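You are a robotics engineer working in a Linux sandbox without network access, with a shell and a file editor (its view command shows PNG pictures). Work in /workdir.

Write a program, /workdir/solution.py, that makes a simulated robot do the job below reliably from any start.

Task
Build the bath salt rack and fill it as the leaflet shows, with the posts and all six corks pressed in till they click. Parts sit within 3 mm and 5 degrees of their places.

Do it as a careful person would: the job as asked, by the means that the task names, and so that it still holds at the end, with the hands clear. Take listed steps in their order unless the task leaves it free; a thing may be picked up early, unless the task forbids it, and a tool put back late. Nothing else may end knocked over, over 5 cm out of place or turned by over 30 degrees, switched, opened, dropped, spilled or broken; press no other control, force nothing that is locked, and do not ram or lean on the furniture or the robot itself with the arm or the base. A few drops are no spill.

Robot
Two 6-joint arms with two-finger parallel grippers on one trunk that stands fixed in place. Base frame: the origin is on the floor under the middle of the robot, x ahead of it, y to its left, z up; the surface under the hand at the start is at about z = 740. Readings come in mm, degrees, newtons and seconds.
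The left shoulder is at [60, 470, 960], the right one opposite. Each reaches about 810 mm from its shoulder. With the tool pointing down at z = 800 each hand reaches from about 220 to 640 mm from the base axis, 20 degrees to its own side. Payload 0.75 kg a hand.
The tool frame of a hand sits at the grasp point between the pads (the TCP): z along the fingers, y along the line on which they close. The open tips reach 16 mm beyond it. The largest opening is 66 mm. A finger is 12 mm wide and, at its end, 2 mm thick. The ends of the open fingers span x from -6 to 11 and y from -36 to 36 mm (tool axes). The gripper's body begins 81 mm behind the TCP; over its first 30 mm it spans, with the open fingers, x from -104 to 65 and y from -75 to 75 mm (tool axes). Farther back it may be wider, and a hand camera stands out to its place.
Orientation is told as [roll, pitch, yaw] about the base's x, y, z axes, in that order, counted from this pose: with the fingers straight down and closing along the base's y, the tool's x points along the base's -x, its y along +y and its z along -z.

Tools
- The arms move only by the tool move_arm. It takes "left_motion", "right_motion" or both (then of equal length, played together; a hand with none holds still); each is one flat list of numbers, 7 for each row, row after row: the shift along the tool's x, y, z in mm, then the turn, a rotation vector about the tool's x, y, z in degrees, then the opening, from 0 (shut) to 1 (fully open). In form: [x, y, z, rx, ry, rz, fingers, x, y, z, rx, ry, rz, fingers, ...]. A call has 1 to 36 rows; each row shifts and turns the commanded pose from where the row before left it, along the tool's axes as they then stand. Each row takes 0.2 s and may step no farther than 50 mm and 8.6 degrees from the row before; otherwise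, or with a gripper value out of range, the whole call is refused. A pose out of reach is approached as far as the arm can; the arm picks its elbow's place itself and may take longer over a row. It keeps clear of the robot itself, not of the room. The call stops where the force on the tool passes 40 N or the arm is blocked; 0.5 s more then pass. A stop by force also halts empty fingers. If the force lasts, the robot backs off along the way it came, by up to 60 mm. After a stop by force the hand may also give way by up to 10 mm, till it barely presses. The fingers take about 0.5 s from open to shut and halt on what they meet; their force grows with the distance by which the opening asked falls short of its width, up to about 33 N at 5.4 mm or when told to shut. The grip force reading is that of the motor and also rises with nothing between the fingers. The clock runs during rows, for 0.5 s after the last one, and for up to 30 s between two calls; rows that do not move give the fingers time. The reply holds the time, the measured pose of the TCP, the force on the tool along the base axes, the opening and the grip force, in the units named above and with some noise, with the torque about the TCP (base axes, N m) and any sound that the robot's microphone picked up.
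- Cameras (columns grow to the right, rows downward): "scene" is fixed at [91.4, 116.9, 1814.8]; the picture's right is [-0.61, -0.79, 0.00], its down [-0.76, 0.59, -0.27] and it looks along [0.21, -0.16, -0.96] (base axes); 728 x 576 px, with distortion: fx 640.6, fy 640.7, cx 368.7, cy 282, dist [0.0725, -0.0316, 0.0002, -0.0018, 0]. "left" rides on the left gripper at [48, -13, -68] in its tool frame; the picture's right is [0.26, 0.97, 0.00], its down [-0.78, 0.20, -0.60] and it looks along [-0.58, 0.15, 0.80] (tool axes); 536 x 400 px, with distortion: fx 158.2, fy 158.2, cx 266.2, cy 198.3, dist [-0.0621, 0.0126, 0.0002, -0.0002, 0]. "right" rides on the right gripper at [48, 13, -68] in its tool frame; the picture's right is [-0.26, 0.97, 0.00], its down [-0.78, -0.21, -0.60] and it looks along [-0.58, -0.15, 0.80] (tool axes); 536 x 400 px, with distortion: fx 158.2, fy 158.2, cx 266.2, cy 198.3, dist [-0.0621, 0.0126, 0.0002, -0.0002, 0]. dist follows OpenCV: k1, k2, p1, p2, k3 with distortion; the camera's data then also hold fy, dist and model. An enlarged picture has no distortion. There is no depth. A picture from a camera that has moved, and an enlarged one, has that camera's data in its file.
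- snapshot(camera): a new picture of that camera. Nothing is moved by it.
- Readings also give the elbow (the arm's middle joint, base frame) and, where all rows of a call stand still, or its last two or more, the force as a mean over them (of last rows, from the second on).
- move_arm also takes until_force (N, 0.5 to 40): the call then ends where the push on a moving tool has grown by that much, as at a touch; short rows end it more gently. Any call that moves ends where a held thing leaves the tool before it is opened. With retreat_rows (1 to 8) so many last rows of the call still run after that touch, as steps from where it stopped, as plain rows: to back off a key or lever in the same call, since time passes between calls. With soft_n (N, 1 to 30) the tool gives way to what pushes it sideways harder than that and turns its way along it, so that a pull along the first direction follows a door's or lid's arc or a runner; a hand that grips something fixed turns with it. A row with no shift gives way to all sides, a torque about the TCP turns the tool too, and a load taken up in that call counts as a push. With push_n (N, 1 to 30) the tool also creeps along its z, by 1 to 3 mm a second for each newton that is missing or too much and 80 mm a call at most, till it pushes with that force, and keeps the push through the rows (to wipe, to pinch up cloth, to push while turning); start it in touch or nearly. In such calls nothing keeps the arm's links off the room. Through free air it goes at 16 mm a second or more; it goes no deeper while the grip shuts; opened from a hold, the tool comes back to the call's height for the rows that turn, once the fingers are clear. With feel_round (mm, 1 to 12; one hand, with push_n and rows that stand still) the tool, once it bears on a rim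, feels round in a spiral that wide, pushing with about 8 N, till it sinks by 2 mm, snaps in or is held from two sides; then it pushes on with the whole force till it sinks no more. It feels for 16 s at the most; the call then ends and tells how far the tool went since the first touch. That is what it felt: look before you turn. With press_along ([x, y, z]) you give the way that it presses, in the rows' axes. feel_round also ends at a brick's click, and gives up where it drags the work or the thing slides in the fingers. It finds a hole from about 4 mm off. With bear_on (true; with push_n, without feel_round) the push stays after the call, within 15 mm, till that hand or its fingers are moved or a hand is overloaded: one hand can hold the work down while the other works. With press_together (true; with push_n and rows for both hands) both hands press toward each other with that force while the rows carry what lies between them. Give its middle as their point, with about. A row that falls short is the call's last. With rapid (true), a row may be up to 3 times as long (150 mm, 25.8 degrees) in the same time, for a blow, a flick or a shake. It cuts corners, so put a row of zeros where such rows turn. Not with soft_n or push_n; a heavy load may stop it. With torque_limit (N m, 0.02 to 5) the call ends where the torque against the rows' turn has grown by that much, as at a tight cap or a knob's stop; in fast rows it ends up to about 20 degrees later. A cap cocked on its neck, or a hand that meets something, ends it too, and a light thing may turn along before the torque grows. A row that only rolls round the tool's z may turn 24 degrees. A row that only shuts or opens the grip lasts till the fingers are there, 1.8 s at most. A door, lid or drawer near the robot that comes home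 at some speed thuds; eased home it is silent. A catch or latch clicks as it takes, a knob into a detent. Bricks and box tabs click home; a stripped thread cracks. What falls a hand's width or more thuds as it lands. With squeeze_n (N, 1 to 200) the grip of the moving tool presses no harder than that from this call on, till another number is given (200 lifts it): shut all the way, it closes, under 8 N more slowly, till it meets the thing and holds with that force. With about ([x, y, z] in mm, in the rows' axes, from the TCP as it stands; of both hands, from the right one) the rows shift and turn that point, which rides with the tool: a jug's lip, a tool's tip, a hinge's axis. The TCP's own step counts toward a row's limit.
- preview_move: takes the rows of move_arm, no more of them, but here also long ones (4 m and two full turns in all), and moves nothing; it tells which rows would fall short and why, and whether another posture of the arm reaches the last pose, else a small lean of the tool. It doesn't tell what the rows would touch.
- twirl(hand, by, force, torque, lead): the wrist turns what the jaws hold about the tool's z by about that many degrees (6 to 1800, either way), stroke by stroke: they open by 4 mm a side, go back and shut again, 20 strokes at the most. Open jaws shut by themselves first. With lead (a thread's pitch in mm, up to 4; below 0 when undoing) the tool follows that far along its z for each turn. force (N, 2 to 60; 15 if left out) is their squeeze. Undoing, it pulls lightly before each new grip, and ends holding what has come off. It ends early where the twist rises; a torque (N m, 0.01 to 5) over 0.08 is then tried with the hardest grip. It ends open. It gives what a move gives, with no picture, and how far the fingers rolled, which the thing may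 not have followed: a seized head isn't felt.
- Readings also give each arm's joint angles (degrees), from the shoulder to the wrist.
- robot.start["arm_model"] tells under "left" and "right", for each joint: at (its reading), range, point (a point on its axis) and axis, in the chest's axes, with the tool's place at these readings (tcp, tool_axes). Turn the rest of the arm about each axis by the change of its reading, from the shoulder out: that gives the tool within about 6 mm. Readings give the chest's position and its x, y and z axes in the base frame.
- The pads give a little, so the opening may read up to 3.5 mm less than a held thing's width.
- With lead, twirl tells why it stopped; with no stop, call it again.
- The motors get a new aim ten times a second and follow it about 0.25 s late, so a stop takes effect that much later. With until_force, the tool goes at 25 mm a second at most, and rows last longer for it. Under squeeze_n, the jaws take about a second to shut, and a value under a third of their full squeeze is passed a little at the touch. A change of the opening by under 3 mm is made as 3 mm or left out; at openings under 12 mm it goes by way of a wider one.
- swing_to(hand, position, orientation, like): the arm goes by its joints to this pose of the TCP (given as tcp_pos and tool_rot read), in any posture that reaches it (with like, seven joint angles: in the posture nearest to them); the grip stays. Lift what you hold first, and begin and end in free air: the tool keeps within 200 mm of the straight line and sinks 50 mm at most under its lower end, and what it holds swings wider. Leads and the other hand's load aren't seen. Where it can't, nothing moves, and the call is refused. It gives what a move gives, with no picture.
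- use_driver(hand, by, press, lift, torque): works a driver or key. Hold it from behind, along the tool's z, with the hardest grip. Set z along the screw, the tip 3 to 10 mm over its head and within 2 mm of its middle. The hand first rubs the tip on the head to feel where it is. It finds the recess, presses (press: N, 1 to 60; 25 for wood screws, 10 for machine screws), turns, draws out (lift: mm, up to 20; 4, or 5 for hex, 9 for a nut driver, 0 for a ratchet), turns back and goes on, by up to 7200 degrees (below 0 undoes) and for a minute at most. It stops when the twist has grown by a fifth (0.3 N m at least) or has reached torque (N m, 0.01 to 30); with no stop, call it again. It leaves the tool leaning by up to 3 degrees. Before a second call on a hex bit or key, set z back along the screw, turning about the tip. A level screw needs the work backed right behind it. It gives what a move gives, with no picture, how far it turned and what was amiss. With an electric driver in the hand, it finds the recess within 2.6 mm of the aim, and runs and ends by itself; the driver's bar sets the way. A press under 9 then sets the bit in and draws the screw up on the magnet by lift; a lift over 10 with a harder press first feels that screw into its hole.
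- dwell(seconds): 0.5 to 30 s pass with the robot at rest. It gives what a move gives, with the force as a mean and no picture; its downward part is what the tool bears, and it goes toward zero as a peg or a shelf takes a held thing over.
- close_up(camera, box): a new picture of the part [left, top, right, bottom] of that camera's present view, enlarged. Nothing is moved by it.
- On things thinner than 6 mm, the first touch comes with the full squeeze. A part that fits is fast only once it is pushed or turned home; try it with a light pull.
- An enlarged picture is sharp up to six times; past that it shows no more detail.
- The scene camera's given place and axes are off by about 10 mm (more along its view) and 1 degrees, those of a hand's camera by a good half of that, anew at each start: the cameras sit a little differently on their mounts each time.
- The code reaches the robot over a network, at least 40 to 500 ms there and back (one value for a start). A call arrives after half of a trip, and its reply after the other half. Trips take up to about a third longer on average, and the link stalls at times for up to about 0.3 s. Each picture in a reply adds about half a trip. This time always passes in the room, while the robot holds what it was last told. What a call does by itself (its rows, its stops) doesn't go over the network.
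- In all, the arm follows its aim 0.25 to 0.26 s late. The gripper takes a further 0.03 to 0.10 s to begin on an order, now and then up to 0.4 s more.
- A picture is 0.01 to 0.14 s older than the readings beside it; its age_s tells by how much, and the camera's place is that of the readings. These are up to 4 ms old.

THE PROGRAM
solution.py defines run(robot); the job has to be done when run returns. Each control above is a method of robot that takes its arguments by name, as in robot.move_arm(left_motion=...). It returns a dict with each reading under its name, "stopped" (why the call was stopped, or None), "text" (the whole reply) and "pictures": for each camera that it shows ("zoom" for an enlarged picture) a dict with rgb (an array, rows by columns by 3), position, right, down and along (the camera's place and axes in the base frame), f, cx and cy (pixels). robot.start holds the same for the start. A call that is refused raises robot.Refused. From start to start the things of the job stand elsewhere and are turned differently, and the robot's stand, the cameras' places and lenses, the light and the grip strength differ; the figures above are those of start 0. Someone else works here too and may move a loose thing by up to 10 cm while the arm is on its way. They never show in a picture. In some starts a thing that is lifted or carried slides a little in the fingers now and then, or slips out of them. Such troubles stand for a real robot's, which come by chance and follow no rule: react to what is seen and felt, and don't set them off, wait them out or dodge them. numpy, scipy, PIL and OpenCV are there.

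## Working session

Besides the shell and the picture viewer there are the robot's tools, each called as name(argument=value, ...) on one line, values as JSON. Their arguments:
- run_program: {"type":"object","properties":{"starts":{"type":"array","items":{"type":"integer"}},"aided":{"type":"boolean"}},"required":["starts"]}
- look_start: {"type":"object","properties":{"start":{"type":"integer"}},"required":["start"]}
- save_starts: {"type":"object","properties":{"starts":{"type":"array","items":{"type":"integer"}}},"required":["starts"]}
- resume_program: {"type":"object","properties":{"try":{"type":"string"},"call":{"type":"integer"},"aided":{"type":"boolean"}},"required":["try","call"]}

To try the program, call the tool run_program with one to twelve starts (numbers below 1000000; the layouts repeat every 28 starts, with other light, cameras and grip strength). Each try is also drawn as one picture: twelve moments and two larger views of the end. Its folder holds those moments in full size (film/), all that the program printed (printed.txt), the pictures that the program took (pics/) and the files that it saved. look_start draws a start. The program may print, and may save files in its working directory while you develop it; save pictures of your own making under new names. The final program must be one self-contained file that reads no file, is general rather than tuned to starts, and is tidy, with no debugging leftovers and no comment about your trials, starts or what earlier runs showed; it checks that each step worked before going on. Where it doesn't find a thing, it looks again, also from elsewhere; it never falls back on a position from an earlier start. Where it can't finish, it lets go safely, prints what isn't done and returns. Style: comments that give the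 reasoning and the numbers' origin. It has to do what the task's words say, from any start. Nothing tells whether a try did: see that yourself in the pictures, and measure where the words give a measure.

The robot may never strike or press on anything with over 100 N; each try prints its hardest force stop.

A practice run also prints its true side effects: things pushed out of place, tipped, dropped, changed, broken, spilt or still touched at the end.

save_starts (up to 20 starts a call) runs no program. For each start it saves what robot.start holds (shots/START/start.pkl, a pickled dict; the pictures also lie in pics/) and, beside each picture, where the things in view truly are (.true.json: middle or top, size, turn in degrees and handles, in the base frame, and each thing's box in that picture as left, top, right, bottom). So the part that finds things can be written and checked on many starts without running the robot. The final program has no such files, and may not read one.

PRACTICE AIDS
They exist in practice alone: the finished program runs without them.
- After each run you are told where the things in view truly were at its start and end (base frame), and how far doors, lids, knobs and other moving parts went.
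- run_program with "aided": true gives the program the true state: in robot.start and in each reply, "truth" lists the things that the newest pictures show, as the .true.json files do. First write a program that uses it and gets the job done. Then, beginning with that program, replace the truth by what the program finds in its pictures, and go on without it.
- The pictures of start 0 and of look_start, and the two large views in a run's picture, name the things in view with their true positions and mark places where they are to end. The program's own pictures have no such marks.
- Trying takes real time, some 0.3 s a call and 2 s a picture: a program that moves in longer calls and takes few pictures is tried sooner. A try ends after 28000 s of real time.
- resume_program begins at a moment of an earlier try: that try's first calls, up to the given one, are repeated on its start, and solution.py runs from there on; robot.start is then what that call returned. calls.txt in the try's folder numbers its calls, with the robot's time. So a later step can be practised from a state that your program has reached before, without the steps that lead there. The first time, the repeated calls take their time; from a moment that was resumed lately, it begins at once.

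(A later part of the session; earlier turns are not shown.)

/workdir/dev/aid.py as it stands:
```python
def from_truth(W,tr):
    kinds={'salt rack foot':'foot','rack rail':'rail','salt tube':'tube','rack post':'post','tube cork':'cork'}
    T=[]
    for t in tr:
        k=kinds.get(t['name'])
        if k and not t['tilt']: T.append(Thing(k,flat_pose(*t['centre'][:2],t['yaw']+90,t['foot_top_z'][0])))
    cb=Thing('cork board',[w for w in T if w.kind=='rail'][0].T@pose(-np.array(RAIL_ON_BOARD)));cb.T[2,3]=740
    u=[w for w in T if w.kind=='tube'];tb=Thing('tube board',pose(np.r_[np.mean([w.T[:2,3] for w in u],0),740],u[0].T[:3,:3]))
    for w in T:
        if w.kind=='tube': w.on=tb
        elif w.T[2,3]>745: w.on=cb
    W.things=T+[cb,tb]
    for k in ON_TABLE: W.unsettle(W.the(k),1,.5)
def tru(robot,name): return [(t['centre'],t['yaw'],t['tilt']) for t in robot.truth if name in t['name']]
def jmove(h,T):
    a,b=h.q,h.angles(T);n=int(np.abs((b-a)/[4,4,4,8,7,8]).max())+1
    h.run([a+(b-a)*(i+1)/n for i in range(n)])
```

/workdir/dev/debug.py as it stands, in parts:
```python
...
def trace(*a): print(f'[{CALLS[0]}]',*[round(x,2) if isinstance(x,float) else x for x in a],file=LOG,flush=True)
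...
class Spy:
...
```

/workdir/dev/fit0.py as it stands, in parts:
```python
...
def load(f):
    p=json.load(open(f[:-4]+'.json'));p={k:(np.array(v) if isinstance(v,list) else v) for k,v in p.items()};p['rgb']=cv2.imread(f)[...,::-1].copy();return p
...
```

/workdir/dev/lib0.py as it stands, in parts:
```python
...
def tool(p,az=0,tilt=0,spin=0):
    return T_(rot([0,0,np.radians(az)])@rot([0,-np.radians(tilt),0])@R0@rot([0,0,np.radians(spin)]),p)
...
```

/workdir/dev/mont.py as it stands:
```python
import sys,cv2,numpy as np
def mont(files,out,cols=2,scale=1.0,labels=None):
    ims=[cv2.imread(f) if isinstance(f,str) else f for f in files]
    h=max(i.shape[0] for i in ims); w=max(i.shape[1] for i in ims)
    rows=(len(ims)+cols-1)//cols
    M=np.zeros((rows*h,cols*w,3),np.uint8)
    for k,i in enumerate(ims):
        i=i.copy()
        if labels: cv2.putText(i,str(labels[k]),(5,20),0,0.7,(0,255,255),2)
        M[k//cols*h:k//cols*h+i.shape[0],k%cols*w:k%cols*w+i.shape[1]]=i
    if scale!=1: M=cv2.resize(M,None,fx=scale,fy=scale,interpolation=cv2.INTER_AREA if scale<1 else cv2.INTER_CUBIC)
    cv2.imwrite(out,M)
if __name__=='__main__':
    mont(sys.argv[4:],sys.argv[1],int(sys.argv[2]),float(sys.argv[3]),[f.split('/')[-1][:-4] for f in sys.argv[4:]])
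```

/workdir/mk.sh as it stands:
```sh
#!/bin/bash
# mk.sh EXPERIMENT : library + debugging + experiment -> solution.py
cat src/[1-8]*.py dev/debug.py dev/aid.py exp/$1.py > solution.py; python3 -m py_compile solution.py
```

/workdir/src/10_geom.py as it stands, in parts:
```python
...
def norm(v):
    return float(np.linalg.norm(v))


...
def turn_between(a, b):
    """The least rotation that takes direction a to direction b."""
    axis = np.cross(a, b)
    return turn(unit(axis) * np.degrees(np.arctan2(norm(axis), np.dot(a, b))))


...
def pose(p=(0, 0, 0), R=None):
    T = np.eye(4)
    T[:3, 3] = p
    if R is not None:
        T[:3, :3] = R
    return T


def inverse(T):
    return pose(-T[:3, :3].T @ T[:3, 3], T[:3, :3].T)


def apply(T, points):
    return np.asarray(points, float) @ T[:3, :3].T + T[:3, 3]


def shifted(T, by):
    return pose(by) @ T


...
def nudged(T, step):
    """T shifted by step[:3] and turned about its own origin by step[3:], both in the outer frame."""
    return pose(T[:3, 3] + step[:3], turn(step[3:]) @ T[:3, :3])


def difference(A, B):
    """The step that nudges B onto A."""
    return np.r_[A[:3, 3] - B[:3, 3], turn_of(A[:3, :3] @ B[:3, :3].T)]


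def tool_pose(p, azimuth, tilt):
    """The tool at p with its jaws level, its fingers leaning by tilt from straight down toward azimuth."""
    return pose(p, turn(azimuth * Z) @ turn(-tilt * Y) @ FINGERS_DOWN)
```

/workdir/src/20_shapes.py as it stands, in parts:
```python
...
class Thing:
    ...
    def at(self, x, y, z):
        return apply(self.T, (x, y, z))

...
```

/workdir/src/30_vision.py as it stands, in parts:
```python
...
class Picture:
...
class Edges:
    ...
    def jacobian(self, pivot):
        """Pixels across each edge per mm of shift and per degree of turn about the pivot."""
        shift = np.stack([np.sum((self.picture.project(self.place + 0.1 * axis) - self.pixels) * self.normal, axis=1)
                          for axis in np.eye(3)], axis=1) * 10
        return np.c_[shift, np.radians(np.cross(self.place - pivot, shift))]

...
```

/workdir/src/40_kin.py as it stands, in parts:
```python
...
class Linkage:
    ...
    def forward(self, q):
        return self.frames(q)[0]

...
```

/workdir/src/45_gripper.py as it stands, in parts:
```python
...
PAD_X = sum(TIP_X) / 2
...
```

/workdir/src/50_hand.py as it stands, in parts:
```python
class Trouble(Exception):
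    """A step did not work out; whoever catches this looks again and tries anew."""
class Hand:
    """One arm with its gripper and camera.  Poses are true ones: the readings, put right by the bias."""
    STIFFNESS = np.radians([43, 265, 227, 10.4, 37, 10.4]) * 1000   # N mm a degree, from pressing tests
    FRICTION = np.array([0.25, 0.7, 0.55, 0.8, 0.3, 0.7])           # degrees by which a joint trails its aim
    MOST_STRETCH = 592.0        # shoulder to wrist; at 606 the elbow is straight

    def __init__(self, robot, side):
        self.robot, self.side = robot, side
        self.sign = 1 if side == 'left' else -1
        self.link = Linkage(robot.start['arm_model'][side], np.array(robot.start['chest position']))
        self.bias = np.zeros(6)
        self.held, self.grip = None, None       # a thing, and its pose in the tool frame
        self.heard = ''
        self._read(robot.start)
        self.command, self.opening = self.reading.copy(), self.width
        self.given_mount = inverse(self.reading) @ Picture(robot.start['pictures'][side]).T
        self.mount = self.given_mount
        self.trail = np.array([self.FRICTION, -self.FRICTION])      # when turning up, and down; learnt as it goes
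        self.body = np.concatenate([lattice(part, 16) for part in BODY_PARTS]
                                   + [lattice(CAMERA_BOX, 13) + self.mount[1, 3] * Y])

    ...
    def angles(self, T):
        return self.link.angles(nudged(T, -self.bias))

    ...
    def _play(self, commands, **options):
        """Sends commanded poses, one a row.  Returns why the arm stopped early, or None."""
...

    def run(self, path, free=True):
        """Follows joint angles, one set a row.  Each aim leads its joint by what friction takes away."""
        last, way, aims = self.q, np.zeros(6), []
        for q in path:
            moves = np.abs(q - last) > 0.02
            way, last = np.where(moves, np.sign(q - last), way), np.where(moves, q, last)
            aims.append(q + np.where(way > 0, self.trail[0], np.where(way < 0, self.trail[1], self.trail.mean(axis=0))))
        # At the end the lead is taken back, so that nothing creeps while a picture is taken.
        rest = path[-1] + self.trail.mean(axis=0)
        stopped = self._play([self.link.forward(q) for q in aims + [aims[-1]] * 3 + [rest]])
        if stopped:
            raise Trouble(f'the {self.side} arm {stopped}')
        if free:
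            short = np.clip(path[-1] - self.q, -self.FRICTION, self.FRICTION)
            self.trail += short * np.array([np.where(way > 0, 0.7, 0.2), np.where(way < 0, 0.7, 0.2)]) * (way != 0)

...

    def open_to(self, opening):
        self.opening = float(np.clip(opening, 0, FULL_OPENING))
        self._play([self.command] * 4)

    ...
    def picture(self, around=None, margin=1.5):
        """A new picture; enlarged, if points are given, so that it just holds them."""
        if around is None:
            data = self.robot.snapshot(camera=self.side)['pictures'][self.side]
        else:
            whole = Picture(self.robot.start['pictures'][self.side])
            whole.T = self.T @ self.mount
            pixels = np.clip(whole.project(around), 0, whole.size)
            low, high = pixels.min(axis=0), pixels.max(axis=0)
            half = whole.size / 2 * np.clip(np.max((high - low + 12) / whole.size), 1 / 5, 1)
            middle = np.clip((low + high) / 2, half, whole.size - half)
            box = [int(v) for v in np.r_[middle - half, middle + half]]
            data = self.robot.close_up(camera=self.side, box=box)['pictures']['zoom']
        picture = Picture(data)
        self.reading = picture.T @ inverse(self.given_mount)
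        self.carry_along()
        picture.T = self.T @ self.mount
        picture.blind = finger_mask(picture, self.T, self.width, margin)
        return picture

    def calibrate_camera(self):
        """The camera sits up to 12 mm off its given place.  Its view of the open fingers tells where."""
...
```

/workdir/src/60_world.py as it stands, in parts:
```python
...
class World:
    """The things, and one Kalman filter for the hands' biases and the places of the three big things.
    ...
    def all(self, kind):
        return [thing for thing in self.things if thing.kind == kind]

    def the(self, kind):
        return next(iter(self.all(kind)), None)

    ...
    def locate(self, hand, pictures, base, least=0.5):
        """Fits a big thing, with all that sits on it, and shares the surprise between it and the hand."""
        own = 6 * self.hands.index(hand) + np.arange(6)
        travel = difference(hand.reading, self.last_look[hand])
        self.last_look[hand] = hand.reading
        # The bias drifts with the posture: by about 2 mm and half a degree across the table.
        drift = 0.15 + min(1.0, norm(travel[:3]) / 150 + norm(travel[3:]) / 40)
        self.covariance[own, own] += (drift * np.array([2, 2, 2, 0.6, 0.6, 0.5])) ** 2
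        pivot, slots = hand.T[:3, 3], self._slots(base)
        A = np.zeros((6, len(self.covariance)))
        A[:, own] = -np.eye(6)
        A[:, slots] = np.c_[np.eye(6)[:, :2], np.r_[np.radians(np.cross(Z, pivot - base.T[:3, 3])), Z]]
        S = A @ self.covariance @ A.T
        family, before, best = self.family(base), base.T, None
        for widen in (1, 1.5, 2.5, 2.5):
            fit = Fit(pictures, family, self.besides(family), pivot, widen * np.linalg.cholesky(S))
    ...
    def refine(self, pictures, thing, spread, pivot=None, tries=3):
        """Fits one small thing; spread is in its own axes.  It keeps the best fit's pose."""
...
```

```bash
cd /workdir && cat > /tmp/p.py <<'E'
import pickle,numpy as np,cv2
try:
    import matplotlib; print('mpl')
except Exception as e: print(e)
E
python3 /tmp/p.py; sed -n 3,70p runs/010_start24/log.txt | cut -c1-130
```

```text
No module named 'matplotlib'
[5] [-0.8  -1.6  -1.6  -2.4  -0.96 -2.4 ] [-0.72 -0.57 -1.96 -3.15 -0.81 -2.37] [6.1 8.  2. ]
[6] [-0.7  -1.4  -1.4  -2.1  -0.84 -2.1 ] [-0.65 -0.56 -1.64 -2.92 -0.79 -1.71] [4.8 5.4 0.4]
[7] [-0.6  -1.2  -1.2  -1.8  -0.72 -1.8 ] [-0.43 -0.6  -1.32 -2.68 -0.77 -1.5 ] [4.3 5.9 1.2]
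[8] [-0.5 -1.  -1.  -1.5 -0.6 -1.5] [-0.43 -0.6  -1.22 -2.03 -0.58 -1.43] [ 1.5  0.4 -0.1]
[9] [-0.4  -0.8  -0.8  -1.2  -0.48 -1.2 ] [-0.32 -0.63 -1.16 -2.02 -0.41 -1.26] [1.4 2.4 1.1]
[10] [-0.3  -0.6  -0.6  -0.9  -0.36 -0.9 ] [-0.28 -0.62 -0.98 -1.74 -0.38 -0.65] [2.4 2.1 1.8]
[11] [-0.2  -0.4  -0.4  -0.6  -0.24 -0.6 ] [-0.18 -0.54 -0.76 -1.47 -0.39 -0.47] [0.5 1.7 2.9]
[12] [-0.1  -0.2  -0.2  -0.3  -0.12 -0.3 ] [-0.21 -0.58 -0.23 -0.97 -0.42 -0.54] [-1.7 -0.5  2.2]
[13] [-0. -0. -0. -0. -0. -0.] [-0.07 -0.18 -0.23 -0.64  0.07  0.15] [-2.3 -2.  -0.4]
[14] [0.1  0.2  0.2  0.3  0.12 0.3 ] [ 0.05 -0.06 -0.14 -0.42  0.15  0.3 ] [ 0.8 -0.5  4. ]
[15] [0.2  0.4  0.4  0.6  0.24 0.6 ] [0.03 0.28 0.3  0.02 0.23 0.3 ] [-2.1 -3.2  0.2]
[16] [0.3  0.6  0.6  0.9  0.36 0.9 ] [0.22 0.53 0.24 0.1  0.42 1.13] [-0.5 -2.6  0.7]
[17] [0.4  0.8  0.8  1.2  0.48 1.2 ] [0.35 0.65 0.32 0.21 0.51 1.36] [0.1 0.  2.5]
[18] [0.5 1.  1.  1.5 0.6 1.5] [0.37 0.69 0.63 0.94 0.67 1.31] [0.3 0.6 2.8]
[19] [0.6  1.2  1.2  1.8  0.72 1.8 ] [0.43 0.85 0.86 1.17 0.83 1.95] [0.1 0.4 3.5]
[20] [0.7  1.4  1.4  2.1  0.84 2.1 ] [0.71 0.98 1.35 1.37 0.78 2.3 ] [-0.5 -2.5  2.1]
[21] [0.8  1.6  1.6  2.4  0.96 2.4 ] [0.74 1.26 1.48 1.8  0.9  2.37] [-0.6 -0.7  2.4]
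[22] [0.9  1.8  1.8  2.7  1.08 2.7 ] [0.73 1.5  1.54 2.13 0.86 2.36] [0.1 0.1 2.1]
[23] [1.  2.  2.  3.  1.2 3. ] [0.88 1.83 1.64 2.23 1.29 3.11] [-0.9 -0.5  1.3]
[24] dwell [0.88 1.82 1.91 2.25 1.12 3.11]
[25] dwell [0.86 1.84 1.94 2.33 1.16 2.96]
[26] dwell [0.87 1.88 1.95 2.35 1.21 2.96]
[27] [0.9  1.8  1.8  2.7  1.08 2.7 ] [0.88 1.93 1.92 2.37 1.41 2.79] [-1.6 -3.7 -0.7]
[28] [0.8  1.6  1.6  2.4  0.96 2.4 ] [0.88 1.89 1.91 1.69 1.27 2.74] [-2.  -3.1 -1.3]
[29] [0.7  1.4  1.4  2.1  0.84 2.1 ] [0.84 1.85 1.7  1.76 1.13 2.  ] [-1.9 -2.1 -1. ]
[30] [0.6  1.2  1.2  1.8  0.72 1.8 ] [0.82 1.88 1.58 1.53 0.75 1.93] [ 0.9  1.3 -0.9]
[31] [0.5 1.  1.  1.5 0.6 1.5] [0.79 1.84 1.39 0.68 0.7  2.05] [-2.6 -2.3 -4. ]
[32] [0.4  0.8  0.8  1.2  0.48 1.2 ] [0.79 1.84 1.21 0.4  0.81 2.03] [-0.6  0.2 -3.3]
[33] [0.3  0.6  0.6  0.9  0.36 0.9 ] [0.73 1.77 0.98 0.21 0.85 1.36] [ 0.2  0.  -3.6]
[34] [0.2  0.4  0.4  0.6  0.24 0.6 ] [0.4  1.8  0.68 0.21 0.71 1.05] [ 0.7  2.8 -3. ]
[35] [0.1  0.2  0.2  0.3  0.12 0.3 ] [ 0.36  1.65  0.67 -0.33  0.53  0.55] [ 1.3  2.2 -3.4]
[36] [0. 0. 0. 0. 0. 0.] [ 0.33  1.35  0.34 -0.58  0.18  0.47] [ 3.6  5.3 -1.4]
[37] [-0.1  -0.2  -0.2  -0.3  -0.12 -0.3 ] [ 0.32  1.32  0.15 -1.18  0.26  0.57] [ 1.1  2.3 -4.8]
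[38] [-0.2  -0.4  -0.4  -0.6  -0.24 -0.6 ] [ 0.04  1.06  0.06 -1.04 -0.04 -0.39] [ 1.8  2.4 -2.9]
[39] [-0.3  -0.6  -0.6  -0.9  -0.36 -0.9 ] [ 0.04  0.82 -0.13 -1.35 -0.08 -0.38] [ 1.   0.6 -4.3]
[40] [-0.4  -0.8  -0.8  -1.2  -0.48 -1.2 ] [ 0.03  0.63 -0.33 -1.72 -0.18 -0.42] [-0.5  1.2 -4. ]
[41] [-0.5 -1.  -1.  -1.5 -0.6 -1.5] [-0.12  0.35 -0.51 -1.97 -0.24 -1.18] [ 1.9  1.6 -4.2]
[42] [-0.6  -1.2  -1.2  -1.8  -0.72 -1.8 ] [-0.37  0.15 -0.68 -2.09 -0.76 -1.39] [ 2.7  3.7 -1.4]
[43] [-0.7  -1.4  -1.4  -2.1  -0.84 -2.1 ] [-0.45  0.15 -1.31 -2.41 -0.56 -1.95] [ 1.3  1.8 -3.9]
[44] [-0.8  -1.6  -1.6  -2.4  -0.96 -2.4 ] [-0.44  0.01 -1.28 -2.94 -0.74 -1.93] [ 1.2  1.5 -4.4]
[45] [-0.9  -1.8  -1.8  -2.7  -1.08 -2.7 ] [-0.52 -0.38 -1.37 -3.66 -0.76 -2.04] [ 1.3  3.4 -2.2]
[46] [-1.  -2.  -2.  -3.  -1.2 -3. ] [-0.72 -0.51 -1.8  -3.54 -0.66 -2.72] [ 3.1  3.8 -3. ]
[47] dwell [-0.72 -0.64 -1.8  -3.64 -0.82 -2.56]
[48] dwell [-0.73 -0.68 -1.9  -3.62 -0.78 -2.58]
[49] dwell [-0.72 -0.72 -2.   -3.63 -0.73 -2.57]
[50] [0. 0. 0. 0. 0. 0.] [ 0.17 -0.21 -0.53 -1.18 -0.05  0.43] [0.  0.5 2.5]
[51] dwell [ 0.15  0.07 -0.5  -0.59  0.08  0.22]
[52] dwell [ 0.13  0.08 -0.37 -0.57  0.04  0.2 ]
[53] dwell [ 0.09  0.14 -0.38 -0.53  0.09  0.14]
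[54] [1.  2.  2.  3.  1.2 3. ] [0.93 1.89 1.42 2.3  0.83 2.9 ] [-1.   0.3  2.4]
[55] [1.  2.  2.  3.  1.2 3. ] [0.93 1.96 1.51 2.41 0.85 2.94] [-0.5  0.4  2.1]
[56] [-1.  -2.  -2.  -3.  -1.2 -3. ] [-0.82 -0.47 -1.55 -3.33 -0.83 -2.5 ] [ 1.6  1.8 -2.8]
[57] [-1.  -2.  -2.  -3.  -1.2 -3. ] [-0.8  -0.45 -1.73 -3.39 -0.77 -2.53] [ 1.5  1.1 -2.6]
[58] [0.5 1.  1.  1.5 0.6 1.5] [0.56 0.84 0.63 0.51 0.27 1.74] [0.8 0.  1.6]
[59] [0.5 1.  1.  1.5 0.6 1.5] [0.56 0.97 0.65 0.63 0.41 1.77] [-1.  -1.5  0.7]
[60] [-0.5 -1.  -1.  -1.5 -0.6 -1.5] [-0.37  0.7  -0.66 -1.93 -0.22 -1.07] [ 1.4  1.2 -3.4]
[61] [-0.5 -1.  -1.  -1.5 -0.6 -1.5] [-0.39  0.67 -0.7  -1.99 -0.26 -1.13] [ 0.6  2.3 -3.6]
[62] [1.  2.  2.  3.  1.2 3. ] [1.12 2.08 1.69 2.05 0.59 3.33] [0.4 0.6 1.6]
[63] [1.  2.  2.  3.  1.2 3. ] [1.11 2.15 1.86 2.12 0.64 3.3 ] [0.5 1.3 2.1]
[64] [0. 0. 0. 0. 0. 0.] [ 0.26  1.65  0.55 -0.5  -0.04  0.74] [ 0.6 -0.1 -4.3]
[65] [0. 0. 0. 0. 0. 0.] [ 0.22  1.68  0.31 -0.37 -0.05  0.61] [ 0.9 -0.2 -3.2]
[66] [-1.  -2.  -2.  -3.  -1.2 -3. ] [-0.9  -0.12 -1.76 -3.19 -1.02 -3.07] [ 0.5  1.3 -3.2]
[67] [-1.  -2.  -2.  -3.  -1.2 -3. ] [-0.89 -0.17 -1.8  -3.34 -1.12 -2.94] [ 1.6  1.1 -4.7]
[68] [0. 0. 0. 0. 0. 0.] [-0.03  0.   -0.35 -0.68 -0.49 -0.04] [-0.2  0.2  2.2]
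[69] [0. 0. 0. 0. 0. 0.] [-0.07  0.06 -0.27 -0.5  -0.44 -0.18] [0.1 0.7 1.5]
[71] [-1.  -2.  -2.  -3.  -1.2 -3. ] [-0.82 -1.39 -1.51 -2.58 -1.1  -2.85] [ 1.4  1.8 -3.4]
[72] [-0.9  -1.8  -1.8  -2.7  -1.08 -2.7 ] [-0.86 -1.37 -1.56 -2.57 -1.06 -2.99] [ 1.9  0.2 -1.1]
[73] [-0.8  -1.6  -1.6  -2.4  -0.96 -2.4 ] [-0.7  -1.36 -1.5  -2.63 -1.21 -2.21] [ 4.5  2.1 -0.3]
```

```bash
cd /workdir && cat > exp/e7.py <<'E'
def run(robot):
    robot=Spy(robot);W=World(robot);R,L=W.right,W.left
    np.set_printoptions(precision=2)
    jmove(L,tool_pose([250,550,1050],0,0))
    rng=np.random.default_rng(1)
    F=np.array([.3,.9,.5,.6,.35,.5])
    pats={'A':np.linspace(2,0,16)*(-1)**np.arange(16),'B':np.repeat(np.linspace(1.8,0.4,8)*(-1)**np.arange(8),2),'C':np.linspace(2,0.4,32)*(-1)**np.arange(32),
      'D':np.linspace(3,0.6,12)*(-1)**np.arange(12)}
    for T in (tool_pose([380,-20,1000],50,30),tool_pose([380,-330,950],20,0)):
        jmove(R,T);q0=R.angles(T)
        for name,pat in pats.items():
            E=[];P=[]
            for k in range(8):
                aim=q0+rng.uniform(-.6,.6,6)
                R._play([R.link.forward(aim+a*F) for a in list(pat)+[0]]);E.append(R.q-aim);P.append(R.reading[:3,3]-R.link.forward(aim)[:3,3])
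            trace(name,'mean',np.mean(E,0),'sd',np.std(E,0),'tcp',np.mean(P,0),np.std(P,0))
E
./mk.sh e7
```

```text
(no output)
```

run_program(starts=[24])

```text
start 24: the program ran to its end; ended at 338 s after 75 calls; force stops 0; side effects: none; picture: runs/011_start24/film.png
truly, at the start (base frame, mm): salt rack foot middle [540.0, -60.0, 750.0], turned -90.0 degrees; rack rail middle [587.0, -355.0, 764.0], turned -90.0 degrees; salt tube middle [565.0, 218.0, 802.0], turned -90.0 degrees; salt tube middle [475.0, 138.0, 802.0], turned -90.0 degrees; salt tube middle [475.0, 298.0, 802.0], turned -90.0 degrees; salt tube middle [565.0, 138.0, 802.0], turned -90.0 degrees; salt tube middle [475.0, 218.0, 802.0], turned -90.0 degrees; salt tube middle [565.0, 298.0, 802.0], turned -90.0 degrees; rack post middle [450.0, -445.0, 792.0], turned -90.0 degrees; rack post middle [510.0, -445.0, 792.0], turned -90.0 degrees; tube cork middle [480.0, -253.0, 762.0], turned -120.0 degrees; tube cork middle [406.0, -315.0, 752.0], turned 88.0 degrees; tube cork middle [450.0, -375.0, 762.0], turned -90.0 degrees; tube cork middle [409.0, -197.0, 752.0], turned 146.0 degrees; tube cork middle [510.0, -315.0, 762.0], turned -90.0 degrees; tube cork middle [510.0, -375.0, 762.0], turned -90.0 degrees
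truly, at the end (base frame, mm): salt rack foot middle [540.0, -60.0, 750.0], turned -90.0 degrees; rack rail middle [587.0, -355.0, 764.0], turned -90.0 degrees; salt tube middle [565.0, 218.0, 802.0], turned -90.0 degrees; salt tube middle [475.0, 138.0, 802.0], turned -90.0 degrees; salt tube middle [475.0, 298.0, 802.0], turned -90.0 degrees; salt tube middle [565.0, 138.0, 802.0], turned -90.0 degrees; salt tube middle [475.0, 218.0, 802.0], turned -90.0 degrees; salt tube middle [565.0, 298.0, 802.0], turned -90.0 degrees; rack post middle [450.0, -445.0, 792.0], turned -90.0 degrees; rack post middle [510.0, -445.0, 792.0], turned -90.0 degrees; tube cork middle [480.0, -253.0, 762.0], turned -120.0 degrees; tube cork middle [406.0, -315.0, 752.0], turned 88.0 degrees; tube cork middle [450.0, -375.0, 762.0], turned -90.0 degrees; tube cork middle [409.0, -197.0, 752.0], turned 146.0 degrees; tube cork middle [510.0, -315.0, 762.0], turned -90.0 degrees; tube cork middle [510.0, -375.0, 762.0], turned -90.0 degrees
```

```bash
cd /workdir; cat runs/011*/log.txt
```

```text
[10] A mean [ 0.04  0.62 -0.16 -0.61  0.29  0.19] sd [0.08 0.17 0.17 0.14 0.07 0.2 ] tcp [ 1.18 -0.55 -5.24] [0.56 0.68 1.36]
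[18] B mean [ 0.05  0.78 -0.43 -0.61  0.36  0.09] sd [0.09 0.16 0.15 0.17 0.14 0.23] tcp [ 1.65  0.26 -4.98] [0.74 0.55 1.01]
[34] C mean [ 0.16  0.63 -0.09 -0.74  0.31  0.27] sd [0.06 0.11 0.13 0.15 0.16 0.16] tcp [ 0.39 -0.41 -5.87] [0.4  0.39 1.3 ]
[42] D mean [ 0.22  0.62 -0.18 -0.73  0.33  0.17] sd [0.1  0.09 0.25 0.12 0.17 0.17] tcp [ 0.04  0.21 -5.19] [1.04 0.73 1.47]
[51] A mean [ 0.04  0.18 -0.3  -0.03  0.34 -0.08] sd [0.09 0.08 0.11 0.06 0.12 0.07] tcp [0.3  0.26 0.34] [0.52 0.55 0.22]
[59] B mean [-0.02  0.13 -0.44 -0.23  0.38 -0.11] sd [0.07 0.15 0.16 0.04 0.12 0.14] tcp [ 1.28 -0.41  1.4 ] [0.67 0.42 0.69]
[67] C mean [-0.09  0.21 -0.49 -0.03  0.34 -0.27] sd [0.1  0.09 0.1  0.07 0.12 0.12] tcp [ 1.55 -0.06  1.07] [0.44 0.43 0.56]
[75] D mean [-0.24  0.19 -0.39 -0.04  0.26 -0.45] sd [0.13 0.15 0.17 0.07 0.16 0.16] tcp [ 1.68 -1.01  0.72] [0.72 0.77 0.54]
```

```bash
cd /workdir && ls runs/009_start24/pics | tr '\n' ' ' && python3 dev/mont.py /tmp/m.png 3 0.7 runs/009_start24/v/0021_07_lost.jpg runs/009_start24/v/0037_13_foot.jpg runs/009_start24/v/0046_18_post.jpg runs/009_start24/v/0069_19_corkboard.jpg runs/009_start24/v/0098_28_foot.jpg runs/009_start24/v/0099_30_post.jpg
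```

```text
000_left.json 000_left.png 000_right.json 000_right.png 000_scene.json 000_scene.png 004_right.json 004_right.png 005_zoom.json 005_zoom.png 006_right.json 006_right.png 009_right.json 009_right.png 011_right.json 011_right.png 014_right.json 014_right.png 022_right.json 022_right.png 027_right.json 027_right.png 032_right.json 032_right.png 040_right.json 040_right.png 041_zoom.json 041_zoom.png 047_right.json 047_right.png 048_zoom.json 048_zoom.png 057_right.json 057_right.png 058_zoom.json 058_zoom.png 068_zoom.json 068_zoom.png 079_zoom.json 079_zoom.png 087_right.json 087_right.png 096_right.json 096_right.png 103_right.json 103_right.png 104_zoom.json 104_zoom.png 112_right.json 112_right.png 113_zoom.json 113_zoom.png 121_right.json 121_right.png 122_zoom.json 122_zoom.png 132_zoom.json 132_zoom.png 142_zoom.json 142_zoom.png 
```

View /tmp/m.png

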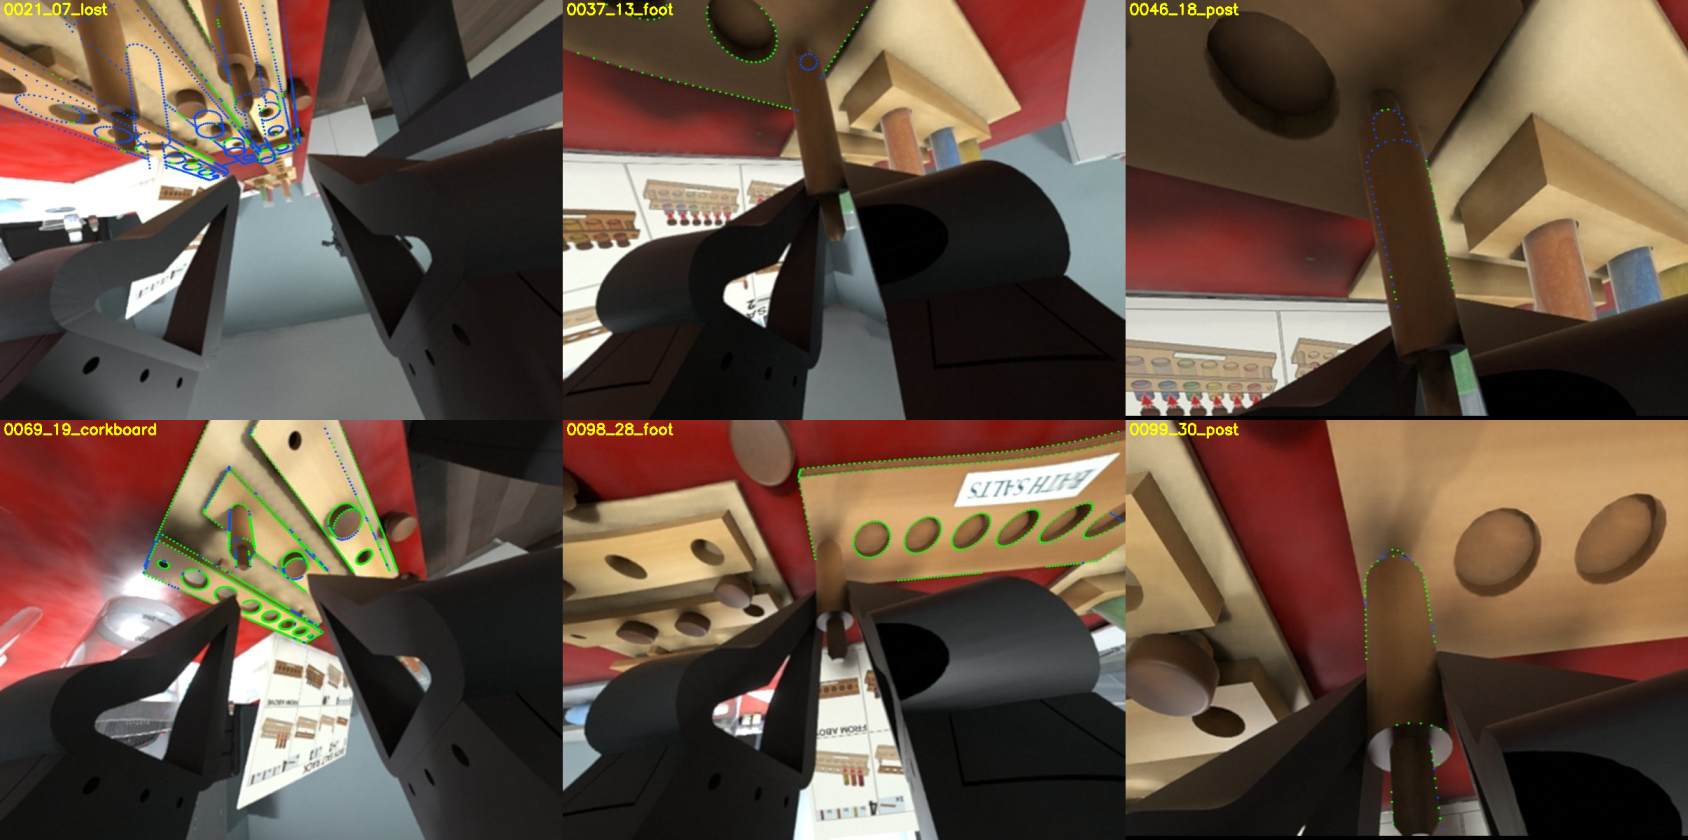

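```bash
cd /workdir && cat dev/fit0.py && python3 - <<'E'
import json,glob,numpy as np
for s in range(28):
    tr={}
    for f in glob.glob(f'shots/{s}/pics/*.true.json'):
        d=json.load(open(f))
        for t in (d if isinstance(d,list) else d.get('things',d)):
            tr[(t['name'],tuple(t['centre']))]=t
    T=list(tr.values())
    posts=[t['centre'] for t in T if 'post' in t['name']]
    foot=[t for t in T if 'foot' in t['name']][0]
    rail=[t for t in T if 'rail' in t['name']]
    tubes=np.array([t['centre'] for t in T if t['name']=='salt tube'])
    sx=min(p[0] for p in posts);y0=posts[0][1]+385
    fx=sx-22
    def tilt(x,y,z,sy):
        d=np.hypot(x-60,y-sy)
        for t in range(0,90):
            if np.hypot(d-200*np.sin(np.radians(t)),z+200*np.cos(np.radians(t))-960)<588: return t
    print(s,'strip',sx,'y0',y0,'foot',foot['centre'][:2],foot['yaw'],'tilts post',tilt(fx,y0+120,800,-470),'tube',tilt(fx,y0-90,845,470),'cork',tilt(fx,y0+90,870,-470),'rail',tilt(fx,y0,820,-470), 'tubes x',tubes[:,0].min(),tubes[:,0].max(),'y',tubes[:,1].min()-y0,len(tubes))
E
```

```text
import glob
for f in ['10_geom','20_shapes','30_vision','40_kin']: exec(open(f'/workdir/src/{f}.py').read())
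import json,pickle,sys,time
sys.path.insert(0,'/workdir/dev')
from mont import mont
np.set_printoptions(suppress=True,linewidth=200,precision=2)
def load(f):
    p=json.load(open(f[:-4]+'.json'));p={k:(np.array(v) if isinstance(v,list) else v) for k,v in p.items()};p['rgb']=cv2.imread(f)[...,::-1].copy();return p
def draw(pic,things,others=(),s=2):
    im=cv2.resize(pic.rgb[...,::-1].astype(np.uint8),None,fx=s,fy=s,interpolation=cv2.INTER_CUBIC)
    e=Edges(pic,things,others)
    if e.count:
        o,st=e.nearest(1.5)
        for p,a,b in zip(e.pixels,o,st):
            cv2.circle(im,tuple(int(v) for v in ((p+.5)*s-.5)*4),4,(0,255,0) if b>.25 and abs(a)<1 else (255,80,0),-1,cv2.LINE_AA,2)
    return im
def true_things(tr):
    W=[]
    for t in tr:
        c=np.array(t['centre'],float);R=turn((t['yaw']+90)*Z)
        k={'salt rack foot':'foot','rack rail':'rail','salt tube':'tube','rack post':'post','tube cork':'cork'}.get(t['name'])
        if k and not t['tilt']: W.append(Thing(k,pose([c[0],c[1],t['foot_top_z'][0]],R)))
    r=[w for w in W if w.kind=='rail'];u=[w for w in W if w.kind=='tube']
    if r: W.append(Thing('cork board',r[0].T@pose(-np.array(RAIL_ON_BOARD))))
    if len(u)==6: W.append(Thing('tube board',pose(np.r_[np.mean([w.T[:2,3] for w in u],0),740],u[0].T[:3,:3])))
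    return W
0 strip 341.0 y0 -17.0 foot [472.0, -2.0] -94.0 tilts post 13 tube 15 cork 7 rail 0 tubes x 358.0 451.0 y 234.0 6
1 strip 300.0 y0 -60.0 foot [421.0, -59.0] -91.0 tilts post 0 tube 22 cork 0 rail 0 tubes x 308.0 401.0 y 231.0 6
2 strip 300.0 y0 -110.0 foot [366.0, -118.0] -91.0 tilts post 0 tube 37 cork 0 rail 0 tubes x 306.0 402.0 y 199.0 6
3 strip 300.0 y0 -10.0 foot [376.0, -10.0] 89.0 tilts post 10 tube 9 cork 4 rail 0 tubes x 314.0 412.0 y 202.0 6
4 strip 350.0 y0 -10.0 foot [446.0, -1.0] -83.0 tilts post 16 tube 14 cork 10 rail 0 tubes x 366.0 460.0 y 228.0 6
5 strip 400.0 y0 -110.0 foot [513.0, -114.0] -85.0 tilts post 0 tube 51 cork 0 rail 0 tubes x 406.0 503.0 y 203.0 6
6 strip 298.0 y0 -119.0 foot [370.0, -94.0] -115.0 tilts post 0 tube 40 cork 0 rail 0 tubes x 314.0 404.0 y 232.0 5
7 strip 339.0 y0 -13.0 foot [446.0, -8.0] -94.0 tilts post 13 tube 14 cork 8 rail 0 tubes x 372.0 465.0 y 239.0 6
8 strip 450.0 y0 -60.0 foot [549.0, -40.0] -88.0 tilts post 17 tube 43 cork 13 rail 0 tubes x 466.0 560.0 y 224.0 6
9 strip 387.0 y0 88.0 foot [468.0, 80.0] -83.0 tilts post 52 tube 0 cork 42 rail 15 tubes x 412.0 505.0 y 225.0 6
10 strip 400.0 y0 -60.0 foot [496.0, -62.0] -91.0 tilts post 9 tube 34 cork 5 rail 0 tubes x 401.0 492.0 y 197.0 6
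11 strip 450.0 y0 -10.0 foot [537.0, -9.0] -81.0 tilts post 30 tube 28 cork 24 rail 2 tubes x 475.0 565.0 y 215.0 6
12 strip 450.0 y0 40.0 foot [554.0, 38.0] -94.0 tilts post 46 tube 16 cork 37 rail 13 tubes x 475.0 565.0 y 215.0 6
13 strip 300.0 y0 -60.0 foot [379.0, -47.0] -71.0 tilts post 0 tube 22 cork 0 rail 0 tubes x 325.0 415.0 y 215.0 6
14 strip 350.0 y0 -60.0 foot [401.0, -52.0] 135.0 tilts post 3 tube 28 cork 0 rail 0 tubes x 360.0 452.0 y 216.0 6
15 strip 400.0 y0 90.0 foot [442.0, 98.0] 65.0 tilts post 56 tube 0 cork 44 rail 17 tubes x 407.0 499.0 y 235.0 6
16 strip 400.0 y0 -110.0 foot [449.0, -114.0] 81.0 tilts post 0 tube 51 cork 0 rail 0 tubes x 425.0 515.0 y 215.0 6
17 strip 400.0 y0 40.0 foot [483.0, 32.0] -86.0 tilts post 37 tube 8 cork 30 rail 5 tubes x 413.0 503.0 y 197.0 6
18 strip 400.0 y0 40.0 foot [503.0, 36.0] -91.0 tilts post 37 tube 8 cork 30 rail 5 tubes x 410.0 507.0 y 205.0 6
19 strip 350.0 y0 -60.0 foot [471.0, -65.0] -92.0 tilts post 3 tube 28 cork 0 rail 0 tubes x 355.0 449.0 y 201.0 5
20 strip 510.0 y0 -10.0 foot [520.0, -19.0] -63.0 tilts post 42 tube 40 cork 35 rail 13 tubes x 456.0 547.0 y 212.0 6
21 strip 450.0 y0 -60.0 foot [536.0, -59.0] -102.0 tilts post 17 tube 43 cork 13 rail 0 tubes x 467.0 562.0 y 219.0 6
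22 strip 400.0 y0 -60.0 foot [492.0, -68.0] -88.0 tilts post 9 tube 34 cork 5 rail 0 tubes x 413.0 506.0 y 216.0 6
23 strip 300.0 y0 -110.0 foot [385.0, -111.0] -90.0 tilts post 0 tube 37 cork 0 rail 0 tubes x 315.0 405.0 y 202.0 6
24 strip 450.0 y0 -60.0 foot [540.0, -60.0] -90.0 tilts post 17 tube 43 cork 13 rail 0 tubes x 475.0 565.0 y 198.0 6
25 strip 450.0 y0 -60.0 foot [544.0, -52.0] -100.0 tilts post 17 tube 43 cork 13 rail 0 tubes x 460.0 557.0 y 213.0 6
26 strip 300.0 y0 40.0 foot [355.0, 49.0] 127.0 tilts post 24 tube 0 cork 18 rail 0 tubes x 317.0 412.0 y 228.0 6
27 strip 400.0 y0 -10.0 foot [475.0, -23.0] -86.0 tilts post 22 tube 21 cork 17 rail 0 tubes x 407.0 506.0 y 200.0 6
```

```bash
cd /workdir && python3 - <<'E'
import cv2,numpy as np
ims=[]
for f,box in (('041_zoom',(170,20,370,170)),('048_zoom',(170,20,370,170)),('104_zoom',(150,40,350,190)),('113_zoom',(150,40,350,190)),('122_zoom',(150,60,350,210)),('058_zoom',(150,40,350,190))):
    im=cv2.imread(f'runs/009_start24/pics/{f}.png')[box[1]:box[3],box[0]:box[2]].astype(np.float32)
    im=np.clip(im*(150/im.mean())*0.8,0,255).astype(np.uint8)
    ims.append(cv2.resize(im,None,fx=2.6,fy=2.6,interpolation=cv2.INTER_CUBIC))
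cv2.imwrite('/tmp/m.png',np.vstack([np.hstack(ims[:3]),np.hstack(ims[3:])]))
E
```

```text
(no output)
```

View /tmp/m.png

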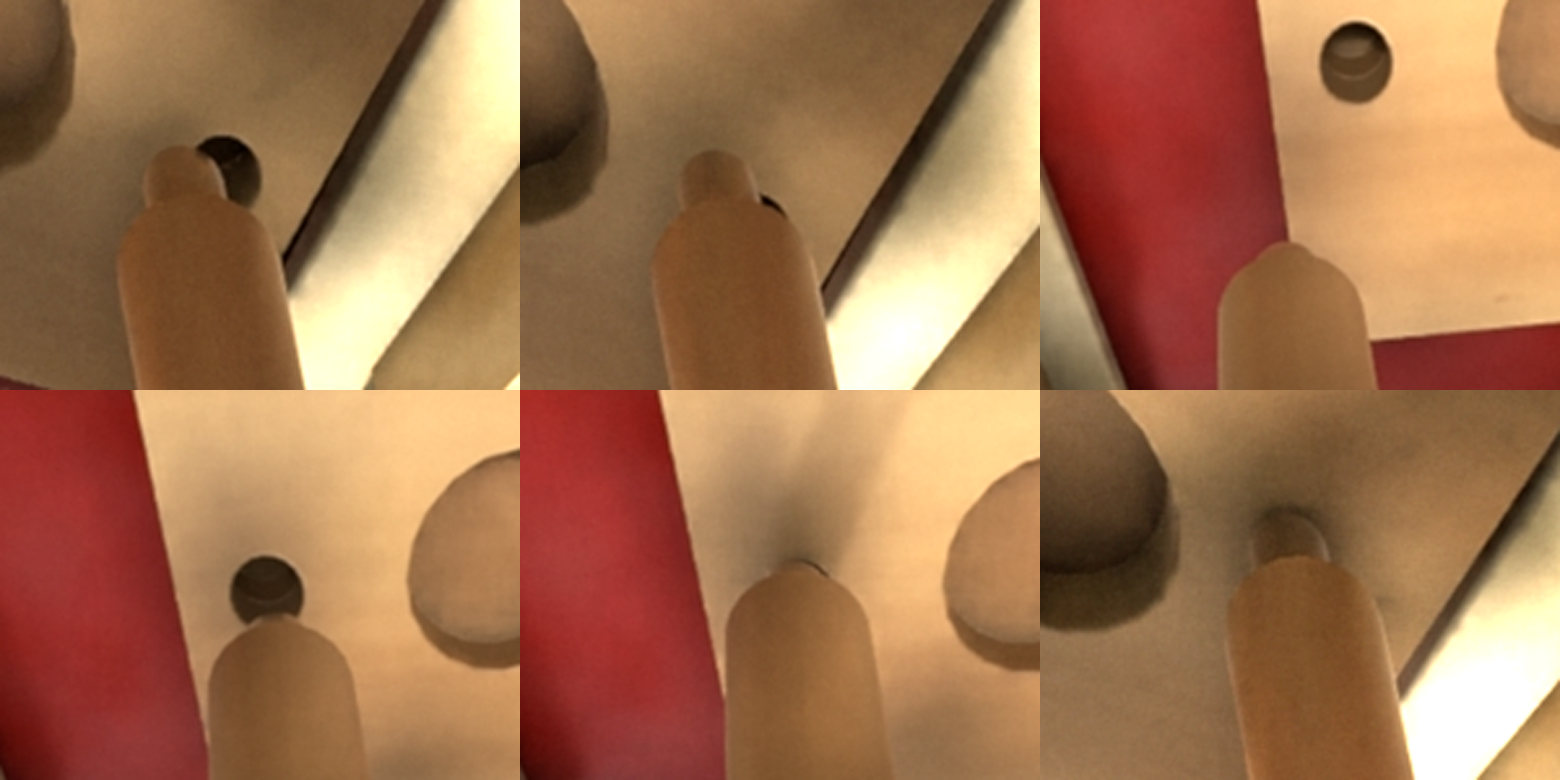

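```bash
cd /workdir && head -12 runs/009_start24/calls.txt | cut -c1-200; tail -3 runs/009_start24/calls.txt | cut -c1-200
python3 - <<'E'
import re
s=open('/workdir/src/50_hand.py').read()
s=s.replace("""    FRICTION = np.array([0.25, 0.7, 0.55, 0.8, 0.3, 0.7])           # degrees by which a joint trails its aim
""","""    FRICTION = np.array([0.25, 0.7, 0.4, 0.45, 0.3, 0.4])           # degrees by which a joint trails its aim
""")
s=s.replace("""        self.trail = np.array([self.FRICTION, -self.FRICTION])      # when turning up, and down; learnt as it goes
""","""        self.sag = np.zeros(6)                  # how far each joint must be aimed off to bear its weight
        self.lens = Picture(robot.start['pictures'][side])
""")
a=s.index("    def run(self, path");b=s.index("    def open_to")
s=s[:a]+'''    def aim(self, aims, **options):
        """Plays joint aims, one set a row, and puts the sag on top."""
        stopped = self._play([self.link.forward(q + self.sag) for q in aims], **options)
        if stopped:
            raise Trouble(f'the {self.side} arm {stopped}')

    def run(self, path, free=True):
        """Follows joint angles, one set a row.  Each aim leads its joint by what friction takes away."""
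        last, way, aims = self.q, np.zeros(6), []
        for q in path:
            moves = np.abs(q - last) > 0.1
            way, last = np.where(moves, np.sign(q - last), way), np.where(moves, q, last)
            aims.append(q + way * self.FRICTION)
        # At the end the lead is taken back, so that nothing creeps while a picture is taken.
        self.aim(aims + [aims[-1]] * 2 + [path[-1]])
        if free:
            self.sag += 0.5 * np.clip(path[-1] - self.q, -1.5, 1.5)

    def line_to(self, T, speed=40.0):
        """The joint angles of a straight way there, at that many mm a second."""
        start = self.T
        step = difference(T, start)
        n = int(max(norm(step[:3]), 3 * norm(step[3:])) / (0.2 * speed)) + 1
        return [self.angles(nudged(start, step * (i + 1) / n)) for i in range(n)]

    def glide(self, T, speed=40.0, free=True):
        self.run(self.line_to(T, speed), free)

    def tremble(self, path, first=1.7, last=0.7):
        """Follows the path with a dying tremor, which leaves no joint stuck short of its aim."""
        sizes = np.linspace(first, last, len(path)) * (-1) ** np.arange(len(path))
        self.aim([q + size * self.FRICTION for q, size in zip(path, sizes)] + [path[-1]])

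    def settle(self, T, point=(0, 0, 0), within=0.7, speed=40.0):
        """Goes to T and corrects until the point (tool frame) is that near its aim, or thrice that in height."""
        if norm(difference(T, self.T)[:3]) > 4:
            self.glide(T, speed)
        q = self.angles(T)
        for gain in (0.9, 0.6, 0.5, 0.4, None):
            miss = apply(T, point) - apply(self.T, point)
            trace('    settle', miss, difference(T, self.T)[3:], self.sag)
            if norm(miss * (1, 1, 1 / 3)) < within or gain is None:
                return
            self.tremble([q] * 8)
            self.sag += gain * np.clip(q - self.q, -1.5, 1.5)

    def give(self, force, point, q):
        """By how much the joints must be aimed off to bear with a force (N) at a point of the tool."""
        return self.link.jacobian(q, apply(self.link.forward(q), point))[:3].T @ force / self.STIFFNESS

    def relax(self):
        """Takes all load off the joints where they stand."""
        self._play([self.link.forward(self.q + self.sag)] * 2)

'''+s[b:]
s=s.replace("""            whole = Picture(self.robot.start['pictures'][self.side])
""","""            whole = self.lens
""")
open('/workdir/src/50_hand.py','w').write(s)
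s=open('/workdir/src/60_world.py').read()
s=s.replace("""        drift = 0.15 + min(1.0, norm(travel[:3]) / 150 + norm(travel[3:]) / 40)
        self.covariance[own, own] += (drift * np.array([2, 2, 2, 0.6, 0.6, 0.5])) ** 2""","""        drift = 0.1 + min(1.0, norm(travel[:3]) / 400 + norm(travel[3:]) / 50)
        self.covariance[own, own] += (drift * np.array([5, 5, 4, 1.6, 1.6, 1.3])) ** 2""")
open('/workdir/src/60_world.py','w').write(s)
s=open('/workdir/src/30_vision.py').read()
s=s.replace("+ 25\n","+ 12\n")
open('/workdir/src/30_vision.py','w').write(s)
E
cat >> dev/debug.py <<'E'
import sys,types
def _reg():
    m=sys.modules.setdefault(Hand.__module__,types.ModuleType(Hand.__module__))
    for k,v in list(globals().items()):
        if isinstance(v,type) and not hasattr(m,k): setattr(m,k,v)
class _P(pickle.Pickler):
    def persistent_id(s,o):
        if isinstance(o,Spy): return 'robot'
        if isinstance(o,type) and globals().get(o.__name__) is o: return o.__name__
def checkpoint(W,tag=''):
    os.makedirs('cp',exist_ok=True);trace('CHECKPOINT',tag)
    with open(f'cp/{CALLS[0]}.pkl','wb') as f: _P(f).dump(W)
def restore(robot,run,n):
    class U(pickle.Unpickler):
        def persistent_load(s,i): return robot if i=='robot' else globals()[i]
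    CALLS[0]=n
    return U(open(f'/workdir/runs/{run}/cp/{n}.pkl','rb')).load()
E
cat > exp/e8.py <<'E'
def run(robot):
    robot=Spy(robot);W=World(robot);from_truth(W,robot.truth);R,L=W.right,W.left
    foot,cb=W.the('foot'),W.the('cork board')
    L.calibrate_camera()
    jmove(L,tool_pose([330,330,1050],-30,0))
    jmove(R,tool_pose([cb.T[0,3]-30,cb.T[1,3]+150,1020],15,0))
    R.calibrate_camera()
    p=R.picture();W.locate(R,[p],cb);W.locate(R,[p],foot);trace(R.bias)
    post=sorted(W.all('post'),key=lambda p:p.T[0,3])[1];py,tilt,az0,az1=120,42,50,40
    G=lambda P,az,up=0: tool_pose(apply(P,(0,0,50+up)),az,tilt)@pose((-PAD_X,0,-7))
    R.opening=40
    jmove(R,G(post.T,az0,140));jmove(R,G(post.T,az0,60));p=R.picture();W.locate(R,[p],cb);trace(R.bias)
    R.glide(G(post.T,az0,10));p=R.picture();W.locate(R,[p],cb);trace(R.bias)
    R.settle(G(post.T,az0),within=1);p=R.picture();W.locate(R,[p],cb);trace(R.bias,apply(inverse(R.T),post.at(0,0,50)))
    R.open_to(0);trace('width',R.width,R.force)
    R.held,R.grip,post.on=post,inverse(R.T)@post.T,None
    R.grip[1,3]-=apply(R.grip,(0,0,50))[1]
    R.glide(shifted(R.T,(0,0,30)),free=False);R.glide(shifted(R.T,(0,0,90)),100)
    def aim(up):
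        T=tool_pose((0,0,0),az1,tilt);T[:3,:3]=turn_between(T[:3,:3]@R.grip[:3,2],Z)@T[:3,:3]
        return shifted(T,foot.at(0,py,19.5+up)-apply(T,R.grip[:3,3]))
    jmove(R,aim(100));jmove(R,aim(40))
    for up in (14,8,8):
        p=R.picture();W.locate(R,[p],foot);trace(R.bias)
        z=R.picture(np.array([post.at(x,y,z) for x in(-15,15) for y in(-15,15) for z in(-20,70)]));W.locate(R,[p,z],foot)
        W.refine([z],post,[2,2,2,3,3,0]);R.grip=inverse(R.T)@post.T
        trace('tip',apply(inverse(foot.T),post.T[:3,3]),post.axis*57.3,tru(robot,'post'),tru(robot,'foot'))
        R.settle(aim(up),R.grip[:3,3],.6)
    tip=post.T[:3,3]
    jmove(L,tool_pose(tip+(-40,110,130),-70,35));jmove(L,tool_pose(tip+(-20,55,50),-70,35))
    p=L.picture();W.locate(L,[p],foot);z=L.picture(np.array([tip+(x,y,z) for x in(-12,12) for y in(-12,12) for z in(-12,25)]))
    keep=post.T;W.refine([z,p],post,[2,2,2,3,3,0]);trace('left sees tip',apply(inverse(foot.T),post.T[:3,3]),'right',apply(inverse(foot.T),keep[:3,3]));post.T=keep
    R.open_to(0)
    checkpoint(W)
E
./mk.sh e8
```

```text
1 5.4 s move_arm
2 8.8 s move_arm
3 8.8 s snapshot
4 9.0 s close_up
5 9.3 s snapshot
6 12.3 s move_arm
7 12.4 s snapshot
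8 15.3 s move_arm
9 15.3 s snapshot
10 17.5 s move_arm
11 17.5 s snapshot
12 19.4 s move_arm
117 189.1 s move_arm
118 192.3 s move_arm
119 194.2 s move_arm
```

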